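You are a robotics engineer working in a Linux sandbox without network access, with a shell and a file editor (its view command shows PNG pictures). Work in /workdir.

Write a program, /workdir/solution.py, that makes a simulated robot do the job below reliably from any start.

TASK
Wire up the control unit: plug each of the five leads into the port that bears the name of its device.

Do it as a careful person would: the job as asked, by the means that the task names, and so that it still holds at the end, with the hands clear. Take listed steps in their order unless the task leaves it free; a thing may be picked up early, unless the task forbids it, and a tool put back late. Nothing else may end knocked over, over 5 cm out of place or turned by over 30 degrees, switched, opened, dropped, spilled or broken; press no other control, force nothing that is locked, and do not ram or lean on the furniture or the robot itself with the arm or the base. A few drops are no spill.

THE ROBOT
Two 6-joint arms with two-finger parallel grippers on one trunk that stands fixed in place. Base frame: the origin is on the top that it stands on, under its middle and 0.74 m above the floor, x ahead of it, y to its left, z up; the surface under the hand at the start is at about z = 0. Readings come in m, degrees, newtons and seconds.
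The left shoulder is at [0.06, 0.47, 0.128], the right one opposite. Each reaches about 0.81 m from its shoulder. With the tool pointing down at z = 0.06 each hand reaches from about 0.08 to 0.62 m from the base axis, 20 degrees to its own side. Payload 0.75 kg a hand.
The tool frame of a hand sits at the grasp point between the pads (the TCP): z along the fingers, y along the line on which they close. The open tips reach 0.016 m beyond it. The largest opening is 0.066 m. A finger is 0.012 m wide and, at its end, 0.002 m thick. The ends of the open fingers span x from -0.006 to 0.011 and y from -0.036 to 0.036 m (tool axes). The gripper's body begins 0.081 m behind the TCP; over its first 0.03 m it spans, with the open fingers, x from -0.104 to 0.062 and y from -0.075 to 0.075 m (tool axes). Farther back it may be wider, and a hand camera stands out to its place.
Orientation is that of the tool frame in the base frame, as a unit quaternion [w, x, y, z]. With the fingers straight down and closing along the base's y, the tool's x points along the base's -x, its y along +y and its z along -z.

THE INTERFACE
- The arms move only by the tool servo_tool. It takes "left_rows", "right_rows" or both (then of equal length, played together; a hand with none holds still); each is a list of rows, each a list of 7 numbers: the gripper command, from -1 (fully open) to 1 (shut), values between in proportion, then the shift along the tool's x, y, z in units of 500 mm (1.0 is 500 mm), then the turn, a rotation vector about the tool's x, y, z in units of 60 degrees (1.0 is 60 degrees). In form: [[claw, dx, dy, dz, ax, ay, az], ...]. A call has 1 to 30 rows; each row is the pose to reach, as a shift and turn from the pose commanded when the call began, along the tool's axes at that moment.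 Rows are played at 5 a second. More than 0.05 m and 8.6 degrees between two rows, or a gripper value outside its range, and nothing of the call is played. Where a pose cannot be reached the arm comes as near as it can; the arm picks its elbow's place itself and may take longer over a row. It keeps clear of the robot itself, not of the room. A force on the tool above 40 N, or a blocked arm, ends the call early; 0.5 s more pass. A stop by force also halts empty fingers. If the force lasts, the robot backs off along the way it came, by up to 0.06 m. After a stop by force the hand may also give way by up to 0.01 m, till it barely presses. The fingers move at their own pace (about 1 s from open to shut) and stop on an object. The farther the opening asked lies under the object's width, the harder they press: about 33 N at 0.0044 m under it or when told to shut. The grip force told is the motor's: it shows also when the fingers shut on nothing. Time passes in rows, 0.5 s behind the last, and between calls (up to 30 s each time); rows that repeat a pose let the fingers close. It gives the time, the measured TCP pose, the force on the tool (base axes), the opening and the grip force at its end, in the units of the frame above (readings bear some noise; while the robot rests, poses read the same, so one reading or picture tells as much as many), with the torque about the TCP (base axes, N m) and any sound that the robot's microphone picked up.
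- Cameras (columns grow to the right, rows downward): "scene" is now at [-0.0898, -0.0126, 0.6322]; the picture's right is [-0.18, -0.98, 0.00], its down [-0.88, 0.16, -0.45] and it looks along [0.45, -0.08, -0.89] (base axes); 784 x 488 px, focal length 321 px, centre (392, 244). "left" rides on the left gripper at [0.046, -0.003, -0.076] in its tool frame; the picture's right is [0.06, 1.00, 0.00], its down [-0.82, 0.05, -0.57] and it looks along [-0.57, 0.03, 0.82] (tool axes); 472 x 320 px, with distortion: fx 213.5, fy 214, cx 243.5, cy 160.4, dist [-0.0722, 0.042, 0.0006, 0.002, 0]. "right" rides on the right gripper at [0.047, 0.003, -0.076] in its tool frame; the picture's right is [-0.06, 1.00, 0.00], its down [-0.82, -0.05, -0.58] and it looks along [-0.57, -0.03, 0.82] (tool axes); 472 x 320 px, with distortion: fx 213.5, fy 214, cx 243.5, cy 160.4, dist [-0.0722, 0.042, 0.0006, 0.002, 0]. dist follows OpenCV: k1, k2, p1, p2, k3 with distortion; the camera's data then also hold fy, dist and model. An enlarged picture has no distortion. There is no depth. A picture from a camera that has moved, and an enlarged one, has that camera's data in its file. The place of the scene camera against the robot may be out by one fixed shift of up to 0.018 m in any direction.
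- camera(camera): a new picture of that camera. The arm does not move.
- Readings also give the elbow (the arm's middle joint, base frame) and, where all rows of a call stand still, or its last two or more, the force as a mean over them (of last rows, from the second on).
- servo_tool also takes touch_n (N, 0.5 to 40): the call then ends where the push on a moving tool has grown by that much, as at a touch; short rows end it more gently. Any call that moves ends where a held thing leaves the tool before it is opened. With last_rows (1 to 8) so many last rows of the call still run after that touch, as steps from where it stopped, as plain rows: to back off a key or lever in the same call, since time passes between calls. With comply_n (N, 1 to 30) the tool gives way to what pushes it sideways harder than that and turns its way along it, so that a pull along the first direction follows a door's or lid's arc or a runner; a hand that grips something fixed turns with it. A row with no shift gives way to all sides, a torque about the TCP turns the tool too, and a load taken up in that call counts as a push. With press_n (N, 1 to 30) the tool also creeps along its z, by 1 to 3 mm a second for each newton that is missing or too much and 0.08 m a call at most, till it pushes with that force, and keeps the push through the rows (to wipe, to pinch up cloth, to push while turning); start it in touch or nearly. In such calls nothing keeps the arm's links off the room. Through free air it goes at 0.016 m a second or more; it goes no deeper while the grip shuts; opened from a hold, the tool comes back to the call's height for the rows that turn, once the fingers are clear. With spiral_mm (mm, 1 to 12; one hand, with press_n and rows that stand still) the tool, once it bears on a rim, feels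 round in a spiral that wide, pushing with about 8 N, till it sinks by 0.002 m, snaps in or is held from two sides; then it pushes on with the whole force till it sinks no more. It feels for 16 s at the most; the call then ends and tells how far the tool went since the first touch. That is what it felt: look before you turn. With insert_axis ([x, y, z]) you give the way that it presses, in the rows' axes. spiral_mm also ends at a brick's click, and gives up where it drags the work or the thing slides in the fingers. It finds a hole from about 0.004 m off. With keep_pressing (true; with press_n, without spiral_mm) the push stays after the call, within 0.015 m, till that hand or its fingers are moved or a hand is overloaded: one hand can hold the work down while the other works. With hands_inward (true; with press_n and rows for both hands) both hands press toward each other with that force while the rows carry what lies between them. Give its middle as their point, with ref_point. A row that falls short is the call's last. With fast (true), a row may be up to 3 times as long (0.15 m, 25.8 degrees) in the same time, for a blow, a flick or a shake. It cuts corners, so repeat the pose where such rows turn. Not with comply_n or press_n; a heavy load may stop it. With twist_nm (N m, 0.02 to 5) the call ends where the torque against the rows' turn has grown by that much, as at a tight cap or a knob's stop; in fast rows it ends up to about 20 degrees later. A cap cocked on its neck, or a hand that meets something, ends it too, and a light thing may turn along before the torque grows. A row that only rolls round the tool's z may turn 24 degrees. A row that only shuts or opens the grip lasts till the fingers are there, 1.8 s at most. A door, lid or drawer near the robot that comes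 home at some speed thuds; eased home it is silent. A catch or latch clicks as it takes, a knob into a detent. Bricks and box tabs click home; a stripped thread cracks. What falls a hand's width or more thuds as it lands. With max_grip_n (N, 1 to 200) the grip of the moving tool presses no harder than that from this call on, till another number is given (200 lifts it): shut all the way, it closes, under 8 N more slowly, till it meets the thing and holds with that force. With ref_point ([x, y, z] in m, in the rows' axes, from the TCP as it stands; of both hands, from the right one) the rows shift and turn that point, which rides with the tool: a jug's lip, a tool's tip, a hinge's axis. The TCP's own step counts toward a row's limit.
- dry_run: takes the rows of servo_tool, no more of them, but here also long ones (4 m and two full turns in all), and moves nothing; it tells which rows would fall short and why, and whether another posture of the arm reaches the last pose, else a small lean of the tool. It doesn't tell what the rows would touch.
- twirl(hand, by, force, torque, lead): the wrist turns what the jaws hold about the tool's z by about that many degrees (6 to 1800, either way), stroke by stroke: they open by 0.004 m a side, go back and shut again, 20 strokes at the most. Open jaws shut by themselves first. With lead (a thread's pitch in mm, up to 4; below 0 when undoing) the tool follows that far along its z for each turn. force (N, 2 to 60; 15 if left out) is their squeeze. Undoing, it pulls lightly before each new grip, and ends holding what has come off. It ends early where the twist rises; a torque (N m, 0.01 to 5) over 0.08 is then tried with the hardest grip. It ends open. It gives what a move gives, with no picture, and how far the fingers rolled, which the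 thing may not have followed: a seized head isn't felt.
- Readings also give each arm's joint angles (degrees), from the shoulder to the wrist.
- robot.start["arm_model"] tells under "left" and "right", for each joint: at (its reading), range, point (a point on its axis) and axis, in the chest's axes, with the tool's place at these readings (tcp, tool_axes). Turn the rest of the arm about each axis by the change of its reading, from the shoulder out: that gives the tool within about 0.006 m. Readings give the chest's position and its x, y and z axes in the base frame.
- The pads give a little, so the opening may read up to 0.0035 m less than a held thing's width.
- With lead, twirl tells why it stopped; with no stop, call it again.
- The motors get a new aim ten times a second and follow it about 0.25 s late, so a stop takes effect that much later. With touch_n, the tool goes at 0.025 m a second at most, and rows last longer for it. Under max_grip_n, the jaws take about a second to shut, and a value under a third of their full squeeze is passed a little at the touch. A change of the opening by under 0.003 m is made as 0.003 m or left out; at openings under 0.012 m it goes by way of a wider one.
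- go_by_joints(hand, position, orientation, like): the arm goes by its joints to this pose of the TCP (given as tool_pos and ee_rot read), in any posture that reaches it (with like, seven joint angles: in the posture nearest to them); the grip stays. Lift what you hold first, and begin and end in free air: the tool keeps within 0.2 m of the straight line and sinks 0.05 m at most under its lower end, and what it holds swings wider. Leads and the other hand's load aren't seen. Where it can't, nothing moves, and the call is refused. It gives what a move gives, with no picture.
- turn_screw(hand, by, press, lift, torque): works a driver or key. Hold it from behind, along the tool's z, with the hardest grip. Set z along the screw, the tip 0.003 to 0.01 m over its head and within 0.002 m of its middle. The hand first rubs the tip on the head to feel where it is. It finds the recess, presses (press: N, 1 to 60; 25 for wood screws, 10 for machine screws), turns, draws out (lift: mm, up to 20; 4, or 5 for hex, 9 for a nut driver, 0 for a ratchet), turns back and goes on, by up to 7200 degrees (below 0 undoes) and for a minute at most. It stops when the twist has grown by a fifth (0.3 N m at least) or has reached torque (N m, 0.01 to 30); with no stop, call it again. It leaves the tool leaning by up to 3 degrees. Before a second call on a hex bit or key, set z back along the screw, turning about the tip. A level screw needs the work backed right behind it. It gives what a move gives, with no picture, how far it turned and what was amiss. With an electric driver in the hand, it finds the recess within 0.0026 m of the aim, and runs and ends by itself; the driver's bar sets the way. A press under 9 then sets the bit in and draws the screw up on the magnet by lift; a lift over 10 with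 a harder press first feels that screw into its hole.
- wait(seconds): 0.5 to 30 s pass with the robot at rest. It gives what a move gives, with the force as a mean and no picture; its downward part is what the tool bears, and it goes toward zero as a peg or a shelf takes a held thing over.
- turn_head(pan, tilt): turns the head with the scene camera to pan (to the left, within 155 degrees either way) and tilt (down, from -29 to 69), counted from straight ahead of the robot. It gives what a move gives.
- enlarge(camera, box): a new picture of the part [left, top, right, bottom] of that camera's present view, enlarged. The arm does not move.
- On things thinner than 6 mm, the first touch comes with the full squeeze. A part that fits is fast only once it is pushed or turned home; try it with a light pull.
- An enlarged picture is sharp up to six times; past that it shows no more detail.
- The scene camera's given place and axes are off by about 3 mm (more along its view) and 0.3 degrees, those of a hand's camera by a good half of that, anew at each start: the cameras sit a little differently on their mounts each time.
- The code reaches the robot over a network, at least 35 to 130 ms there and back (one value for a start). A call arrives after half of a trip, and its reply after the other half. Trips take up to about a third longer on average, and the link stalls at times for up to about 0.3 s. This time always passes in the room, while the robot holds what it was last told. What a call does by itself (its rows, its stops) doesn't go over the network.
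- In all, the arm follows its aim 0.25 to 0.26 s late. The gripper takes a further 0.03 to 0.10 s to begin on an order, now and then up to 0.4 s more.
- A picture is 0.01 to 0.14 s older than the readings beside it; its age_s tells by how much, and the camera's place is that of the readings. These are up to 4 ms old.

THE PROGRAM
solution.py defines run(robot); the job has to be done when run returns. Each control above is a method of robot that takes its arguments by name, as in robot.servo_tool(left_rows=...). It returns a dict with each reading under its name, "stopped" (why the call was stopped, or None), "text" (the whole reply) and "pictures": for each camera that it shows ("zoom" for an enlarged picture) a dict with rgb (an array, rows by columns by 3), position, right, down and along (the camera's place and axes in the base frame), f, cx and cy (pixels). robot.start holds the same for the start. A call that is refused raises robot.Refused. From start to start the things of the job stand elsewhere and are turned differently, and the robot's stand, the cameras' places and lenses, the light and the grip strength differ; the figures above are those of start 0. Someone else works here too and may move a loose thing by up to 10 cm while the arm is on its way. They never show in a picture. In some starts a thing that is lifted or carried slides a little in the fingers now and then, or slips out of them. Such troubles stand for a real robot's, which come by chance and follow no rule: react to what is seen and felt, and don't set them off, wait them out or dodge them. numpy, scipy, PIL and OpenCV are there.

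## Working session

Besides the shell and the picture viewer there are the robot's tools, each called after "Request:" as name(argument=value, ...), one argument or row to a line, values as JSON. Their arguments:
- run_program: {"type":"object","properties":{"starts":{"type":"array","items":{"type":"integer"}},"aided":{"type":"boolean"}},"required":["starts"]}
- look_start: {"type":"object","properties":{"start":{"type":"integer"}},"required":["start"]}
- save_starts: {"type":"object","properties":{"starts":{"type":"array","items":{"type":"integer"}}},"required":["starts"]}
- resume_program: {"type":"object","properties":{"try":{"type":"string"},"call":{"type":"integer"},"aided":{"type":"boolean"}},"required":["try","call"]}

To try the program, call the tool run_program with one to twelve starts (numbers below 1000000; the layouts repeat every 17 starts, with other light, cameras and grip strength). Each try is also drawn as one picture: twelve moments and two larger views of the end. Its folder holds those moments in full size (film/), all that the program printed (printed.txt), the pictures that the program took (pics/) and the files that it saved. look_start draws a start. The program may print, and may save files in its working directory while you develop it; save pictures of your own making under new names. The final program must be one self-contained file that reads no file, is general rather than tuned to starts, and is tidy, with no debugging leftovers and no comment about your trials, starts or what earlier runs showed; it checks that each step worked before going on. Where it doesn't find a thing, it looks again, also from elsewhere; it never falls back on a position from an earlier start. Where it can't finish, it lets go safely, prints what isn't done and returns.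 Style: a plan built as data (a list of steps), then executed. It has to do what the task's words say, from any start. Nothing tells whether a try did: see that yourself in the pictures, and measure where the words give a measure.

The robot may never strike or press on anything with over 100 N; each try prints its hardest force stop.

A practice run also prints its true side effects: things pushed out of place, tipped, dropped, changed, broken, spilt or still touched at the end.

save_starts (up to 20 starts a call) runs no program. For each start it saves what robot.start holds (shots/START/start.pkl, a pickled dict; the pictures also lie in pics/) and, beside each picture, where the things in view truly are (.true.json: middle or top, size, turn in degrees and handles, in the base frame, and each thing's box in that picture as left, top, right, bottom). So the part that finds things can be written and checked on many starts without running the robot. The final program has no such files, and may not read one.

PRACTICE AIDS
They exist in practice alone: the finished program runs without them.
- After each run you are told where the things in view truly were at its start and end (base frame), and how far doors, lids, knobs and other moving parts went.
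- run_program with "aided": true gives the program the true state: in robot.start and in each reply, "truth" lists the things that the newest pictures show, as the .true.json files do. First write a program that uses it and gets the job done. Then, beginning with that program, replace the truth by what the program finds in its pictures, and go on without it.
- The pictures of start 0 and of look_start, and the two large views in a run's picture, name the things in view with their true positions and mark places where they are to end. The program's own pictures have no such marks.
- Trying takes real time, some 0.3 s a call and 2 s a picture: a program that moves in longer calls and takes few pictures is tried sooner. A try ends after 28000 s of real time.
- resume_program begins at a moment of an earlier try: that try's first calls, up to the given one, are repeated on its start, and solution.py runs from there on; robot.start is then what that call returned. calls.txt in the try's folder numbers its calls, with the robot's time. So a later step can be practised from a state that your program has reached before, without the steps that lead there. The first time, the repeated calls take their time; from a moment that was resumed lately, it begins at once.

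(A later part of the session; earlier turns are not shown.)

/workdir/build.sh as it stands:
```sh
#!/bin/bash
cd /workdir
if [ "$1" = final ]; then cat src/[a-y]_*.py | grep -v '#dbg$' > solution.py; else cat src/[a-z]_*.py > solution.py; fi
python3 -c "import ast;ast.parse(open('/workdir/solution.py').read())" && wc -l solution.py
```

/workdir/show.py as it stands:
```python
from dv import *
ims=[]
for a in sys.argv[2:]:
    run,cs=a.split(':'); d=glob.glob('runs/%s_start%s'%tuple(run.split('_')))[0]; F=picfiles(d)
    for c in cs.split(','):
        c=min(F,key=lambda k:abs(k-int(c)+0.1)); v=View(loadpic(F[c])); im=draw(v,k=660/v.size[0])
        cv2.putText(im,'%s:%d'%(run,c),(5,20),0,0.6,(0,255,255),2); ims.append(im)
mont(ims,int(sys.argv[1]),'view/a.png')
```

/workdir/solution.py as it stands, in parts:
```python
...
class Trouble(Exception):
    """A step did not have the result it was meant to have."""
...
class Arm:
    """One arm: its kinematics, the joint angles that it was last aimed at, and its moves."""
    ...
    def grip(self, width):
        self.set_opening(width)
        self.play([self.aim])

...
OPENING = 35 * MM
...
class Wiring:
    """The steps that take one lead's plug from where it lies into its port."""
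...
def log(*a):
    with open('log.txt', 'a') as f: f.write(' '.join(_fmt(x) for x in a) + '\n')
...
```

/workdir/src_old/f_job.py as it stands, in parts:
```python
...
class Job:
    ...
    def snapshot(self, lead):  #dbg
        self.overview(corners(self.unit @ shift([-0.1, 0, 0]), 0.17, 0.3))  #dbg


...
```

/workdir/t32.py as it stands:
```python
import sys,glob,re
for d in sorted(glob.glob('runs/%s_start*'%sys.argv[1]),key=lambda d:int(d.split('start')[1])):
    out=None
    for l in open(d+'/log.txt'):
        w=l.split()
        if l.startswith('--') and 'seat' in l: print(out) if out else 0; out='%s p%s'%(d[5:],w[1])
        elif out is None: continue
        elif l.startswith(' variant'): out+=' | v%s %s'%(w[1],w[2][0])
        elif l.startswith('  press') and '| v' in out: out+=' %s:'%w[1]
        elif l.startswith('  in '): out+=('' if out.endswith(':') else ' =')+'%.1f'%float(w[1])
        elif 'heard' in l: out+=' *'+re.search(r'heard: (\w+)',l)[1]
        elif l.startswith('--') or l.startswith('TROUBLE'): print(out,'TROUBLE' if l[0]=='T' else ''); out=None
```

Request:
run_program(
  starts=[3,5,9,10,12,13,6,34,35,36,41,42],
)

```text
start 3: the program ran to its end; ended at 474 s after 350 calls; force stops 0; side effects: none; picture: runs/016_start3/film.png
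truly, at the start (base frame, m): grey lead middle [0.221, -0.165, 0.003]; grey plug middle [0.371, 0.089, 0.009], turned 92.0 degrees; yellow lead middle [0.246, -0.153, 0.004]; yellow plug middle [0.341, -0.019, 0.009], turned 81.0 degrees; white lead middle [0.301, -0.127, 0.004]; white plug middle [0.37, -0.063, 0.01], turned 89.0 degrees; blue lead middle [0.304, 0.265, 0.004]; blue plug middle [0.359, 0.168, 0.01], turned 86.0 degrees; orange lead middle [0.263, 0.316, 0.004]; orange plug middle [0.379, 0.127, 0.009], turned 89.0 degrees; spare stop button middle [0.487, -0.267, 0.05], slid to 0.0 (shut 0.0, open 0.008); spare pedal middle [0.521, 0.432, 0.036], turned to -0.0 degrees (shut 0.0, open 11.0)
truly, at the end (base frame, m): grey lead middle [0.348, -0.113, 0.032]; grey plug middle [0.49, 0.175, 0.066], turned -70.0 degrees; yellow lead middle [0.395, -0.083, 0.054]; yellow plug middle [0.48, -0.049, 0.066], turned -70.0 degrees; white lead middle [0.429, -0.034, 0.041]; white plug middle [0.483, 0.007, 0.066], turned -85.0 degrees; blue lead middle [0.43, 0.169, 0.036]; blue plug middle [0.488, 0.119, 0.066], turned -121.0 degrees; orange lead middle [0.382, 0.199, 0.028]; orange plug middle [0.485, 0.063, 0.066], turned -109.0 degrees; spare pedal middle [0.521, 0.432, 0.036], turned to -0.0 degrees (shut 0.0, open 11.0); spare stop button middle [0.487, -0.267, 0.05], slid to 0.0 (shut 0.0, open 0.008)
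truly, parts that move: spare stop button slides from 0 (shut) to 8 (open) mm: 0 at the start, 0 to 0 on the way, 0 at the end; spare pedal turns from 0 (shut) to 11 (open) degrees: -0 at the start, -0 to -0 on the way, -0 at the end
Trouble with the lead for port 5 from the right: its plug is not where it was seen.

start 5: the program ran to its end; ended at 365 s after 309 calls; force stops 0; side effects: none; picture: runs/016_start5/film.png
truly, at the start (base frame, m): grey lead middle [0.249, -0.264, 0.003]; grey plug middle [0.345, -0.041, 0.009], turned 90.0 degrees; yellow lead middle [0.281, -0.247, 0.004]; yellow plug middle [0.352, -0.094, 0.009], turned 96.0 degrees; white lead middle [0.324, -0.223, 0.004]; white plug middle [0.356, -0.145, 0.01], turned 93.0 degrees; blue lead middle [0.288, 0.204, 0.004]; blue plug middle [0.328, 0.129, 0.01], turned 89.0 degrees; orange lead middle [0.258, 0.23, 0.003]; orange plug middle [0.396, 0.089, 0.009], turned 97.0 degrees; spare stop button middle [0.538, -0.334, 0.05], slid to 0.0 (shut 0.0, open 0.008); spare pedal middle [0.502, 0.365, 0.036], turned to -0.0 degrees (shut 0.0, open 11.0)
truly, at the end (base frame, m): grey lead middle [0.384, -0.194, 0.029]; grey plug middle [0.497, 0.106, 0.066], turned -73.0 degrees; yellow lead middle [0.424, -0.165, 0.052]; yellow plug middle [0.51, -0.118, 0.066], turned -64.0 degrees; white lead middle [0.459, -0.108, 0.041]; white plug middle [0.507, -0.062, 0.066], turned -64.0 degrees; blue lead middle [0.446, 0.088, 0.041]; blue plug middle [0.5, 0.05, 0.066], turned -105.0 degrees; orange lead middle [0.399, 0.11, 0.029]; orange plug middle [0.503, -0.006, 0.066], turned -108.0 degrees; spare pedal middle [0.502, 0.365, 0.036], turned to -0.0 degrees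 (shut 0.0, open 11.0); spare stop button middle [0.538, -0.334, 0.05], slid to 0.0 (shut 0.0, open 0.008)
truly, parts that move: spare stop button slides from 0 (shut) to 8 (open) mm: 0 at the start, 0 to 0 on the way, 0 at the end; spare pedal turns from 0 (shut) to 11 (open) degrees: -0 at the start, -0 to -0 on the way, -0 at the end

start 9: the program ran to its end; ended at 356 s after 303 calls; force stops 0; side effects: none; picture: runs/016_start9/film.png
truly, at the start (base frame, m): grey lead middle [0.23, -0.283, 0.003]; grey plug middle [0.308, -0.048, 0.009], turned 98.0 degrees; yellow lead middle [0.278, -0.264, 0.004]; yellow plug middle [0.363, -0.11, 0.01], turned 103.0 degrees; white lead middle [0.32, -0.247, 0.004]; white plug middle [0.371, -0.178, 0.01], turned 101.0 degrees; blue lead middle [0.266, 0.172, 0.004]; blue plug middle [0.329, 0.095, 0.01], turned 93.0 degrees; orange lead middle [0.223, 0.198, 0.004]; orange plug middle [0.357, 0.01, 0.009], turned 98.0 degrees; spare stop button middle [0.527, -0.341, 0.05], slid to 0.0 (shut 0.0, open 0.008); spare pedal middle [0.461, 0.356, 0.036], turned to -0.0 degrees (shut 0.0, open 11.0)
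truly, at the end (base frame, m): grey lead middle [0.379, -0.123, 0.023]; grey plug middle [0.467, 0.097, 0.066], turned -49.0 degrees; yellow lead middle [0.405, -0.176, 0.05]; yellow plug middle [0.489, -0.126, 0.066], turned -69.0 degrees; white lead middle [0.436, -0.118, 0.04]; white plug middle [0.484, -0.07, 0.066], turned -64.0 degrees; blue lead middle [0.415, 0.079, 0.038]; blue plug middle [0.473, 0.042, 0.066], turned -89.0 degrees; orange lead middle [0.34, 0.18, 0.027]; orange plug middle [0.478, -0.014, 0.066], turned -98.0 degrees; spare pedal middle [0.461, 0.356, 0.036], turned to -0.0 degrees (shut 0.0, open 11.0); spare stop button middle [0.527, -0.341, 0.05], slid to 0.0 (shut 0.0, open 0.008)
truly, parts that move: spare stop button slides from 0 (shut) to 8 (open) mm: 0 at the start, 0 to 0 on the way, 0 at the end; spare pedal turns from 0 (shut) to 11 (open) degrees: -0 at the start, -0 to -0 on the way, -0 at the end

start 10: the program ran to its end; ended at 364 s after 311 calls; force stops 0; side effects: none; picture: runs/016_start10/film.png
truly, at the start (base frame, m): grey lead middle [0.274, -0.294, 0.003]; grey plug middle [0.354, -0.017, 0.009], turned 98.0 degrees; yellow lead middle [0.318, -0.276, 0.004]; yellow plug middle [0.407, -0.112, 0.01], turned 97.0 degrees; white lead middle [0.342, -0.247, 0.004]; white plug middle [0.37, -0.161, 0.01], turned 98.0 degrees; blue lead middle [0.296, 0.139, 0.004]; blue plug middle [0.38, 0.066, 0.01], turned 100.0 degrees; orange lead middle [0.236, 0.188, 0.004]; orange plug middle [0.384, 0.026, 0.009], turned 92.0 degrees; spare stop button middle [0.563, -0.348, 0.05], slid to 0.0 (shut 0.0, open 0.008); spare pedal middle [0.471, 0.346, 0.036], turned to -0.0 degrees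 (shut 0.0, open 11.0)
truly, at the end (base frame, m): grey lead middle [0.406, -0.222, 0.033]; grey plug middle [0.486, 0.088, 0.066], turned -76.0 degrees; yellow lead middle [0.435, -0.189, 0.038]; yellow plug middle [0.517, -0.134, 0.066], turned -82.0 degrees; white lead middle [0.462, -0.13, 0.04]; white plug middle [0.509, -0.078, 0.066], turned -59.0 degrees; blue lead middle [0.429, 0.072, 0.037]; blue plug middle [0.494, 0.032, 0.066], turned -72.0 degrees; orange lead middle [0.355, 0.163, 0.029]; orange plug middle [0.502, -0.023, 0.066], turned -102.0 degrees; spare pedal middle [0.471, 0.346, 0.036], turned to -0.0 degrees (shut 0.0, open 11.0); spare stop button middle [0.563, -0.348, 0.05], slid to 0.0 (shut 0.0, open 0.008)
truly, parts that move: spare stop button slides from 0 (shut) to 8 (open) mm: 0 at the start, 0 to 0 on the way, 0 at the end; spare pedal turns from 0 (shut) to 11 (open) degrees: -0 at the start, -0 to -0 on the way, -0 at the end

start 12: the program ran to its end; ended at 354 s after 309 calls; force stops 0; side effects: none; picture: runs/016_start12/film.png
truly, at the start (base frame, m): grey lead middle [0.257, -0.242, 0.003]; grey plug middle [0.361, -0.006, 0.009], turned 95.0 degrees; yellow lead middle [0.306, -0.218, 0.004]; yellow plug middle [0.405, -0.045, 0.01], turned 96.0 degrees; white lead middle [0.342, -0.189, 0.004]; white plug middle [0.401, -0.107, 0.01], turned 99.0 degrees; blue lead middle [0.316, 0.214, 0.004]; blue plug middle [0.401, 0.174, 0.01], turned 100.0 degrees; orange lead middle [0.25, 0.246, 0.003]; orange plug middle [0.376, 0.081, 0.009], turned 89.0 degrees; spare stop button middle [0.542, -0.312, 0.05], slid to 0.0 (shut 0.0, open 0.008); spare pedal middle [0.502, 0.387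, 0.036], turned to -0.0 degrees (shut 0.0, open 11.0)
truly, at the end (base frame, m): grey lead middle [0.389, -0.174, 0.029]; grey plug middle [0.499, 0.128, 0.066], turned -87.0 degrees; yellow lead middle [0.424, -0.145, 0.037]; yellow plug middle [0.512, -0.095, 0.066], turned -70.0 degrees; white lead middle [0.459, -0.087, 0.04]; white plug middle [0.509, -0.039, 0.066], turned -79.0 degrees; blue lead middle [0.441, 0.113, 0.036]; blue plug middle [0.502, 0.072, 0.066], turned -107.0 degrees; orange lead middle [0.402, 0.13, 0.03]; orange plug middle [0.505, 0.017, 0.066], turned -109.0 degrees; spare pedal middle [0.502, 0.387, 0.036], turned to -0.0 degrees (shut 0.0, open 11.0); spare stop button middle [0.542, -0.312, 0.05], slid to 0.0 (shut 0.0, open 0.008)
truly, parts that move: spare stop button slides from 0 (shut) to 8 (open) mm: 0 at the start, 0 to 0 on the way, 0 at the end; spare pedal turns from 0 (shut) to 11 (open) degrees: -0 at the start, -0 to -0 on the way, -0 at the end

start 13: the program ran to its end; ended at 353 s after 310 calls; force stops 0; side effects: none; picture: runs/016_start13/film.png
truly, at the start (base frame, m): grey lead middle [0.266, -0.212, 0.003]; grey plug middle [0.357, 0.046, 0.009], turned 103.0 degrees; yellow lead middle [0.313, -0.185, 0.004]; yellow plug middle [0.399, -0.014, 0.01], turned 89.0 degrees; white lead middle [0.356, -0.168, 0.004]; white plug middle [0.424, -0.106, 0.01], turned 97.0 degrees; blue lead middle [0.311, 0.235, 0.004]; blue plug middle [0.396, 0.169, 0.01], turned 92.0 degrees; orange lead middle [0.25, 0.276, 0.003]; orange plug middle [0.388, 0.12, 0.009], turned 92.0 degrees; spare stop button middle [0.555, -0.275, 0.05], slid to 0.0 (shut 0.0, open 0.008); spare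 pedal middle [0.493, 0.422, 0.036], turned to -0.0 degrees (shut 0.0, open 11.0)
truly, at the end (base frame, m): grey lead middle [0.395, -0.142, 0.03]; grey plug middle [0.498, 0.164, 0.066], turned -78.0 degrees; yellow lead middle [0.423, -0.118, 0.042]; yellow plug middle [0.518, -0.059, 0.066], turned -65.0 degrees; white lead middle [0.465, -0.052, 0.04]; white plug middle [0.514, -0.004, 0.066], turned -63.0 degrees; blue lead middle [0.439, 0.149, 0.037]; blue plug middle [0.503, 0.108, 0.066], turned -95.0 degrees; orange lead middle [0.403, 0.163, 0.03]; orange plug middle [0.508, 0.052, 0.066], turned -96.0 degrees; spare pedal middle [0.493, 0.422, 0.036], turned to -0.0 degrees (shut 0.0, open 11.0); spare stop button middle [0.555, -0.275, 0.05], slid to 0.0 (shut 0.0, open 0.008)
truly, parts that move: spare stop button slides from 0 (shut) to 8 (open) mm: 0 at the start, 0 to 0 on the way, 0 at the end; spare pedal turns from 0 (shut) to 11 (open) degrees: -0 at the start, -0 to -0 on the way, -0 at the end

start 6: the program ran to its end; ended at 362 s after 295 calls; force stops 0; side effects: none; picture: runs/016_start6/film.png
truly, at the start (base frame, m): grey lead middle [0.246, -0.163, 0.003]; grey plug middle [0.383, 0.095, 0.009], turned 92.0 degrees; yellow lead middle [0.287, -0.144, 0.004]; yellow plug middle [0.395, 0.025, 0.01], turned 88.0 degrees; white lead middle [0.32, -0.115, 0.004]; white plug middle [0.371, -0.024, 0.01], turned 93.0 degrees; blue lead middle [0.321, 0.275, 0.004]; blue plug middle [0.372, 0.178, 0.01], turned 83.0 degrees; orange lead middle [0.268, 0.318, 0.003]; orange plug middle [0.363, 0.137, 0.009], turned 92.0 degrees; spare stop button middle [0.516, -0.261, 0.05], slid to 0.0 (shut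 0.0, open 0.008); spare pedal middle [0.537, 0.438, 0.036], turned to -0.0 degrees (shut 0.0, open 11.0)
truly, at the end (base frame, m): grey lead middle [0.376, -0.107, 0.035]; grey plug middle [0.511, 0.181, 0.066], turned -66.0 degrees; yellow lead middle [0.411, -0.086, 0.039]; yellow plug middle [0.506, -0.043, 0.066], turned -90.0 degrees; white lead middle [0.431, -0.057, 0.043]; white plug middle [0.507, 0.013, 0.066], turned -87.0 degrees; blue lead middle [0.454, 0.171, 0.038]; blue plug middle [0.509, 0.125, 0.066], turned -81.0 degrees; orange lead middle [0.417, 0.19, 0.035]; orange plug middle [0.508, 0.069, 0.066], turned -94.0 degrees; spare pedal middle [0.537, 0.438, 0.036], turned to -0.0 degrees (shut 0.0, open 11.0); spare stop button middle [0.516, -0.261, 0.05], slid to 0.0 (shut 0.0, open 0.008)
truly, parts that move: spare stop button slides from 0 (shut) to 8 (open) mm: 0 at the start, 0 to 0 on the way, 0 at the end; spare pedal turns from 0 (shut) to 11 (open) degrees: -0 at the start, -0 to -0 on the way, -0 at the end

start 34: the program ran to its end; ended at 346 s after 307 calls; force stops 0; side effects: none; picture: runs/016_start34/film.png
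truly, at the start (base frame, m): grey lead middle [0.231, -0.268, 0.003]; grey plug middle [0.302, -0.026, 0.009], turned 107.0 degrees; yellow lead middle [0.255, -0.252, 0.004]; yellow plug middle [0.302, -0.094, 0.01], turned 107.0 degrees; white lead middle [0.317, -0.214, 0.004]; white plug middle [0.382, -0.156, 0.01], turned 98.0 degrees; blue lead middle [0.201, 0.181, 0.004]; blue plug middle [0.256, 0.104, 0.01], turned 108.0 degrees; orange lead middle [0.143, 0.211, 0.003]; orange plug middle [0.273, 0.045, 0.009], turned 101.0 degrees; spare stop button middle [0.524, -0.293, 0.05], slid to 0.0 (shut 0.0, open 0.008); spare pedal middle [0.381, 0.392, 0.036], turned to -0.0 degrees (shut 0.0, open 11.0)
truly, at the end (base frame, m): grey lead middle [0.35, -0.176, 0.029]; grey plug middle [0.416, 0.136, 0.066], turned -66.0 degrees; yellow lead middle [0.386, -0.14, 0.049]; yellow plug middle [0.463, -0.083, 0.066], turned -61.0 degrees; white lead middle [0.409, -0.082, 0.04]; white plug middle [0.451, -0.028, 0.066], turned -69.0 degrees; blue lead middle [0.367, 0.112, 0.039]; blue plug middle [0.427, 0.081, 0.066], turned -81.0 degrees; orange lead middle [0.279, 0.206, 0.028]; orange plug middle [0.439, 0.026, 0.066], turned -85.0 degrees; spare pedal middle [0.381, 0.392, 0.036], turned to -0.0 degrees (shut 0.0, open 11.0); spare stop button middle [0.524, -0.293, 0.05], slid to 0.0 (shut 0.0, open 0.008)
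truly, parts that move: spare stop button slides from 0 (shut) to 8 (open) mm: 0 at the start, 0 to 0 on the way, 0 at the end; spare pedal turns from 0 (shut) to 11 (open) degrees: -0 at the start, -0 to -0 on the way, -0 at the end

start 35: the program ran to its end; ended at 373 s after 313 calls; force stops 0; side effects: none; picture: runs/016_start35/film.png
truly, at the start (base frame, m): grey lead middle [0.223, -0.261, 0.003]; grey plug middle [0.298, -0.019, 0.009], turned 92.0 degrees; yellow lead middle [0.249, -0.242, 0.004]; yellow plug middle [0.299, -0.085, 0.009], turned 95.0 degrees; white lead middle [0.289, -0.21, 0.004]; white plug middle [0.306, -0.122, 0.01], turned 100.0 degrees; blue lead middle [0.231, 0.193, 0.004]; blue plug middle [0.306, 0.124, 0.01], turned 93.0 degrees; orange lead middle [0.186, 0.221, 0.004]; orange plug middle [0.339, 0.041, 0.009], turned 95.0 degrees; spare stop button middle [0.516, -0.306, 0.05], slid to 0.0 (shut 0.0, open 0.008); spare pedal middle [0.413, 0.387, 0.036], turned to -0.0 degrees (shut 0.0, open 11.0)
truly, at the end (base frame, m): grey lead middle [0.354, -0.181, 0.029]; grey plug middle [0.432, 0.129, 0.066], turned -59.0 degrees; yellow lead middle [0.399, -0.14, 0.047]; yellow plug middle [0.466, -0.093, 0.066], turned -62.0 degrees; white lead middle [0.417, -0.086, 0.043]; white plug middle [0.458, -0.037, 0.066], turned -73.0 degrees; blue lead middle [0.382, 0.108, 0.039]; blue plug middle [0.441, 0.074, 0.066], turned -80.0 degrees; orange lead middle [0.332, 0.125, 0.029]; orange plug middle [0.449, 0.018, 0.066], turned -98.0 degrees; spare pedal middle [0.413, 0.387, 0.036], turned to -0.0 degrees (shut 0.0, open 11.0); spare stop button middle [0.516, -0.306, 0.05], slid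 to 0.0 (shut 0.0, open 0.008)
truly, parts that move: spare stop button slides from 0 (shut) to 8 (open) mm: 0 at the start, 0 to 0 on the way, 0 at the end; spare pedal turns from 0 (shut) to 11 (open) degrees: -0 at the start, -0 to -0 on the way, -0 at the end

start 36: the program ran to its end; ended at 388 s after 311 calls; force stops 0; side effects: none; picture: runs/016_start36/film.png
truly, at the start (base frame, m): grey lead middle [0.18, -0.181, 0.003]; grey plug middle [0.323, 0.037, 0.009], turned 88.0 degrees; yellow lead middle [0.204, -0.172, 0.004]; yellow plug middle [0.29, -0.035, 0.009], turned 86.0 degrees; white lead middle [0.274, -0.147, 0.004]; white plug middle [0.347, -0.087, 0.01], turned 84.0 degrees; blue lead middle [0.302, 0.267, 0.004]; blue plug middle [0.349, 0.184, 0.01], turned 76.0 degrees; orange lead middle [0.258, 0.301, 0.003]; orange plug middle [0.353, 0.119, 0.009], turned 78.0 degrees; spare stop button middle [0.45, -0.299, 0.05], slid to 0.0 (shut 0.0, open 0.008); spare pedal middle [0.53, 0.396, 0.036], turned to -0.0 degrees (shut 0.0, open 11.0)
truly, at the end (base frame, m): grey lead middle [0.325, -0.136, 0.029]; grey plug middle [0.482, 0.142, 0.066], turned -76.0 degrees; yellow lead middle [0.386, -0.109, 0.049]; yellow plug middle [0.457, -0.081, 0.066], turned -75.0 degrees; white lead middle [0.409, -0.062, 0.042]; white plug middle [0.464, -0.025, 0.066], turned -79.0 degrees; blue lead middle [0.427, 0.134, 0.039]; blue plug middle [0.476, 0.086, 0.066], turned -121.0 degrees; orange lead middle [0.387, 0.162, 0.03]; orange plug middle [0.47, 0.03, 0.067], turned -110.0 degrees; spare stop button middle [0.45, -0.299, 0.05], slid to 0.0 (shut 0.0, open 0.008); spare pedal middle [0.53, 0.396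, 0.036], turned to -0.0 degrees (shut 0.0, open 11.0)
truly, parts that move: spare stop button slides from 0 (shut) to 8 (open) mm: 0 at the start, 0 to 0 on the way, 0 at the end; spare pedal turns from 0 (shut) to 11 (open) degrees: -0 at the start, -0 to -0 on the way, -0 at the end

start 41: the program ran to its end; ended at 354 s after 299 calls; force stops 0; side effects: none; picture: runs/016_start41/film.png
truly, at the start (base frame, m): grey lead middle [0.229, -0.265, 0.003]; grey plug middle [0.302, 0.014, 0.009], turned 109.0 degrees; yellow lead middle [0.246, -0.245, 0.004]; yellow plug middle [0.285, -0.079, 0.01], turned 96.0 degrees; white lead middle [0.294, -0.212, 0.004]; white plug middle [0.327, -0.123, 0.01], turned 107.0 degrees; blue lead middle [0.21, 0.187, 0.004]; blue plug middle [0.29, 0.132, 0.01], turned 103.0 degrees; orange lead middle [0.136, 0.216, 0.003]; orange plug middle [0.263, 0.089, 0.009], turned 103.0 degrees; spare stop button middle [0.516, -0.298, 0.05], slid to 0.0 (shut 0.0, open 0.008); spare pedal middle [0.378, 0.388, 0.036], turned to -0.0 degrees (shut 0.0, open 11.0)
truly, at the end (base frame, m): grey lead middle [0.344, -0.181, 0.03]; grey plug middle [0.411, 0.132, 0.066], turned -61.0 degrees; yellow lead middle [0.375, -0.152, 0.048]; yellow plug middle [0.456, -0.088, 0.066], turned -65.0 degrees; white lead middle [0.401, -0.087, 0.038]; white plug middle [0.445, -0.033, 0.066], turned -60.0 degrees; blue lead middle [0.36, 0.108, 0.038]; blue plug middle [0.423, 0.077, 0.066], turned -88.0 degrees; orange lead middle [0.326, 0.119, 0.032]; orange plug middle [0.434, 0.022, 0.066], turned -91.0 degrees; spare pedal middle [0.378, 0.388, 0.036], turned to -0.0 degrees (shut 0.0, open 11.0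); spare stop button middle [0.516, -0.298, 0.05], slid to 0.0 (shut 0.0, open 0.008)
truly, parts that move: spare stop button slides from 0 (shut) to 8 (open) mm: 0 at the start, 0 to 0 on the way, 0 at the end; spare pedal turns from 0 (shut) to 11 (open) degrees: -0 at the start, -0 to -0 on the way, -0 at the end

start 42: the program ran to its end; ended at 352 s after 310 calls; force stops 0; side effects: none; picture: runs/016_start42/film.png
truly, at the start (base frame, m): grey lead middle [0.27, -0.277, 0.003]; grey plug middle [0.332, 0.008, 0.009], turned 111.0 degrees; yellow lead middle [0.307, -0.245, 0.004]; yellow plug middle [0.364, -0.059, 0.01], turned 97.0 degrees; white lead middle [0.347, -0.211, 0.004]; white plug middle [0.403, -0.131, 0.01], turned 102.0 degrees; blue lead middle [0.235, 0.187, 0.004]; blue plug middle [0.313, 0.148, 0.01], turned 104.0 degrees; orange lead middle [0.161, 0.202, 0.003]; orange plug middle [0.289, 0.074, 0.009], turned 100.0 degrees; spare stop button middle [0.56, -0.303, 0.05], slid to 0.0 (shut 0.0, open 0.008); spare pedal middle [0.403, 0.379, 0.036], turned to -0.0 degrees (shut 0.0, open 11.0)
truly, at the end (base frame, m): grey lead middle [0.385, -0.193, 0.031]; grey plug middle [0.442, 0.123, 0.066], turned -59.0 degrees; yellow lead middle [0.41, -0.164, 0.042]; yellow plug middle [0.494, -0.095, 0.066], turned -66.0 degrees; white lead middle [0.438, -0.097, 0.038]; white plug middle [0.481, -0.04, 0.066], turned -64.0 degrees; blue lead middle [0.394, 0.098, 0.039]; blue plug middle [0.456, 0.069, 0.066], turned -85.0 degrees; orange lead middle [0.358, 0.108, 0.033]; orange plug middle [0.469, 0.014, 0.066], turned -85.0 degrees; spare pedal middle [0.403, 0.379, 0.036], turned to -0.0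 degrees (shut 0.0, open 11.0); spare stop button middle [0.56, -0.303, 0.05], slid to 0.0 (shut 0.0, open 0.008)
truly, parts that move: spare stop button slides from 0 (shut) to 8 (open) mm: 0 at the start, 0 to 0 on the way, 0 at the end; spare pedal turns from 0 (shut) to 11 (open) degrees: -0 at the start, -0 to -0 on the way, -0 at the end
```

```bash
cd /workdir; grep -nE -B6 -A22 "TROUBLE" runs/016_start3/log.txt | grep -v follow | cut -c1-200; echo; python3 t32.py 016 | grep -vE "v0 . (9:[0-9.]+ )?(12:[0-9.]+ )?\*snap (9|12|15):[0-9.]+ (1[258]:[0-9.]+ )?=1[12]"; grep -h "offset" runs/016_*/log.txt | awk '{print $NF}' | sort -n | head -5 | tr '\n' ' '; echo; grep -h "slid" runs/016_*/log.txt | tr -d '[]' | awk '{print $2}' | sort -n | tr '\n' ' '; echo; grep -h -B1 " shut" runs/016_*/log.txt | grep down | tr -d '[]' | awk '{printf "%s,%s,%s ", $2,$3,$4}'
```

```text
256--- 4 find 260 320.60
257-plug [365.3 71.9 9.4] -2.27 [-0.12 0.03 0.27] 0.54 moved 1.87
258--- 4 lay_out 261 320.60
259-arm left 0.16 5.00 [12.2 23.7 -2.9]
260--- 4 pick 261 320.60
261-near ()
262:TROUBLE its plug is not where it was seen
263--- 4 let_go 263 330.90
264--- 4 inspect 268 342.30
265-  taken 1 0.32
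266-  taken 3 0.68
267-  taken 0 0.76
268-  taken 2 0.52
269-  taken 4 -0.75
270--- 4 find 269 342.30
271-plug [359.8 89.5 9.5] 0.38 [-0.16 -0.06 0.13] 0.58 moved 18.45
272--- 4 lay_out 286 399.10
273-arm left 0.16 5.00 [12.2 23.7 -2.9]
274--- 4 pick 286 399.10
275-near (([3.7 -15.2 0.2] [0.02 0.17 0.32] 0.56))
278- down [-1.5 -2.4 23.1] z 7.51 [-1.4 4.0 0.2]
280- down [0.8 2.5 12.8] z 6.44 [-1.4 4.5 0.6]
282- down [-0.2 5.2 7.6] z 5.64 [0.3 -0.9 2.6]
284- down [-1.9 5.6 6.5] z 7.22 [2.5 -5.2 -1.7]

016_start12 p2 | v0 l 9:7.2 12:8.2 15:10.2 *snap 18:12.2 =12.2 
016_start35 p0 | v0 r 9:7.2 12:8.0 15:10.0 *snap 18:11.6 =11.8 
016_start36 p2 | v0 l 9:7.2 12:8.6 *snap 15:10.6 18:11.2 20:11.4 23:11.4 26:11.6 =11.4 
016_start41 p0 | v0 r 9:6.8 12:8.0 15:10.4 *snap 18:11.8 =11.8 
2.04 2.07 2.32 2.33 2.40 
-2.8 -2.7 -2.2 -2.1 -2.1 -2.0 -2.0 -1.9 -1.7 -1.6 -1.5 -1.48 -1.4 -1.4 -1.4 -1.4 -1.2 -1.1 -1.1 -1.1 -1.05 -1.0 -0.91 -0.8 -0.8 -0.76 -0.7 -0.7 -0.7 -0.6 -0.6 -0.5 -0.5 -0.5 -0.5 -0.5 -0.39 -0.32 -0.3 -0.3 -0.1 0.1 0.2 0.2 0.26 0.3 0.3 0.30 0.5 0.5 0.6 0.6 0.6 0.7 1.0 1.07 1.2 1.37 1.46 1.5 
2.1,2.8,0.7 1.6,-0.8,1.8 2.1,1.7,1.0 -0.35,0.74,-0.97 0.1,-2.1,1.5 2.1,2.1,-0.3 1.3,-3.2,0.5 -1.0,1.7,-1.2 0.9,-2.5,0.3 -0.2,-2.7,0.2 0.97,0.18,-0.14 1.1,-1.9,1.1 0.4,2.1,-0.3 1.3,-1.9,1.3 -0.8,-1.7,1.2 1.33,1.23,0.96 2.2,-2.1,1.5 -0.8,2.0,0.8 0.2,-1.6,1.2 1.6,-0.5,1.6 1.30,1.07,-0.56 0.05,-1.31,0.16 0.6,1.2,-1.6 0.3,0.8,-2.5 -0.5,-1.8,0.3 0.4,2.4,3.0 0.36,0.49,-1.43 0.3,0.7,3.6 1.08,-0.49,0.32 0.9,0.2,-2.7 -0.4,1.8,-1.0 1.22,-0.86,0.91 0.45,0.61,-0.15 2.1,-2.4,1.0 1.3,-2.0,1.0 1.36,-1.32,-0.66 0.5,-2.4,1.8 -0.10,1.30,-1.15 -0.1,-2.0,1.7 1.3,-0.9,1.8 0.6,1.7,-0.8 1.0,-2.1,2.2 0.38,1.41,-0.52 0.25,0.74,1.41 0.8,-0.8,1.8 1.33,0.66,-1.42 -0.3,-1.8,5.5 0.9,3.9,-0.0 1.7,-0.4,5.5 -0.7,-1.4,4.6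 0.36,-0.96,-0.14 2.0,-0.9,-0.8 0.97,-1.43,-0.19 0.66,-0.24,-0.87 -0.5,0.7,-1.8 2.5,1.9,1.1 -0.2,-1.6,1.3 1.3,2.2,0.5 0.4,2.1,0.2 -0.16,1.48,0.30 
```

```bash
cd /workdir && python3 show.py 3 016_3:261,263,270,288,290,294; sed -n 275,312p runs/016_start3/log.txt | cut -c1-150
```

```text
near (([3.7 -15.2 0.2] [0.02 0.17 0.32] 0.56))
  follow 0.54
  follow 0.98
 down [-1.5 -2.4 23.1] z 7.51 [-1.4 4.0 0.2]
  follow 0.92
 down [0.8 2.5 12.8] z 6.44 [-1.4 4.5 0.6]
  follow 0.81
 down [-0.2 5.2 7.6] z 5.64 [0.3 -0.9 2.6]
  follow 0.92
 down [-1.9 5.6 6.5] z 7.22 [2.5 -5.2 -1.7]
  follow 0.94
 down [-0.8 -0.2 7.8] z 7.03 [0.1 -0.3 -2.1]
  follow 0.96
 down [3.2 1.1 1.0] z 8.35 [-1.8 4.5 1.1]
  follow 0.91
 down [1.6 -0.5 1.6] z 7.62 [0.3 1.0 4.1]
 shut 17.30 28.50 [0.8 -0.6 3.6]
-- 4 carry 305 425.10
snapshot 308
  held [1.1 -41.4 97.5] [2.9 4.1] 0.88
 slid [0.2 2.2 -0.6]
  names (0.03 0.17 0) 0.39
 offset [12.2 23.7 -2.9] [12.6 23.7 -2.9] [1.6 2.9 -1.6] 2.65
-- 4 enter 312 434.10
  held [1.1 -41.4 97.5] [2.9 4.2] 0.91
  tip [-61.3 0.1 14.2] dir [0.12 -0.12] cam [1.1 -41.4 97.5] 1.00 rings 1.88 F [0.6 -1.1 1.8]
  tip [-48.0 3.5 7.5] dir [-0.04 -0.12] cam [1.1 -41.4 97.5] 1.00 rings 1.65 F [-3.0 2.3 -0.2]
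  tip [-21.9 1.0 10.8] dir [-0.06 0.56] cam [1.1 -41.4 97.5] 0.97 rings 1.98 F [-3.9 2.9 0.1]
  tip [-0.5 1.2 7.8] dir [-0.26 -0.09] cam [1.1 -41.4 97.5] 0.98 rings 1.88 F [-3.4 2.9 0.7]
  tip [1.1 -0.2 5.5] dir [-0.27 -0.06] cam [1.1 -41.4 97.5] 0.94 rings 1.82 F [-3.6 3.4 1.3]
  tip [1.4 -1.0 4.3] dir [0.25 -0.27] cam [1.1 -41.4 97.5] 0.94 rings 1.82 F [1.1 -1.3 1.8]
  tip [-1.1 -1.7 0.2] dir [-0.13 -0.05] cam [1.1 -41.4 97.5] 0.98 rings 1.86 F [-0.10 0.00 1.10]
  tip [-1.6 -1.0 2.6] dir [-0.07 0.33] cam [1.1 -41.4 97.5] 0.99 rings 1.95 F [2.4 -3.0 -1.3]
  tip [0.4 1.1 2.5] dir [-0.15 0.13] cam [1.1 -41.4 97.5] 0.99 rings 1.82 F [2.7 -3.6 -2.0]
  tip [0.30 -1.17 -1.13] dir [0.35 -0.22] cam [1.1 -41.4 97.5] 0.98 rings 1.84 F [-2.7 -0.1 6.3]
  press 5 (0 0 3)
  tip [-0.5 -0.1 -3.9] dir [-0.56 -0.39] cam [1.0 -41.5 97.5] 0.90 rings 1.86 F [-1.0 2.2 3.0]
-- 4 seat 336 453.40
```

View /workdir/view/a.png

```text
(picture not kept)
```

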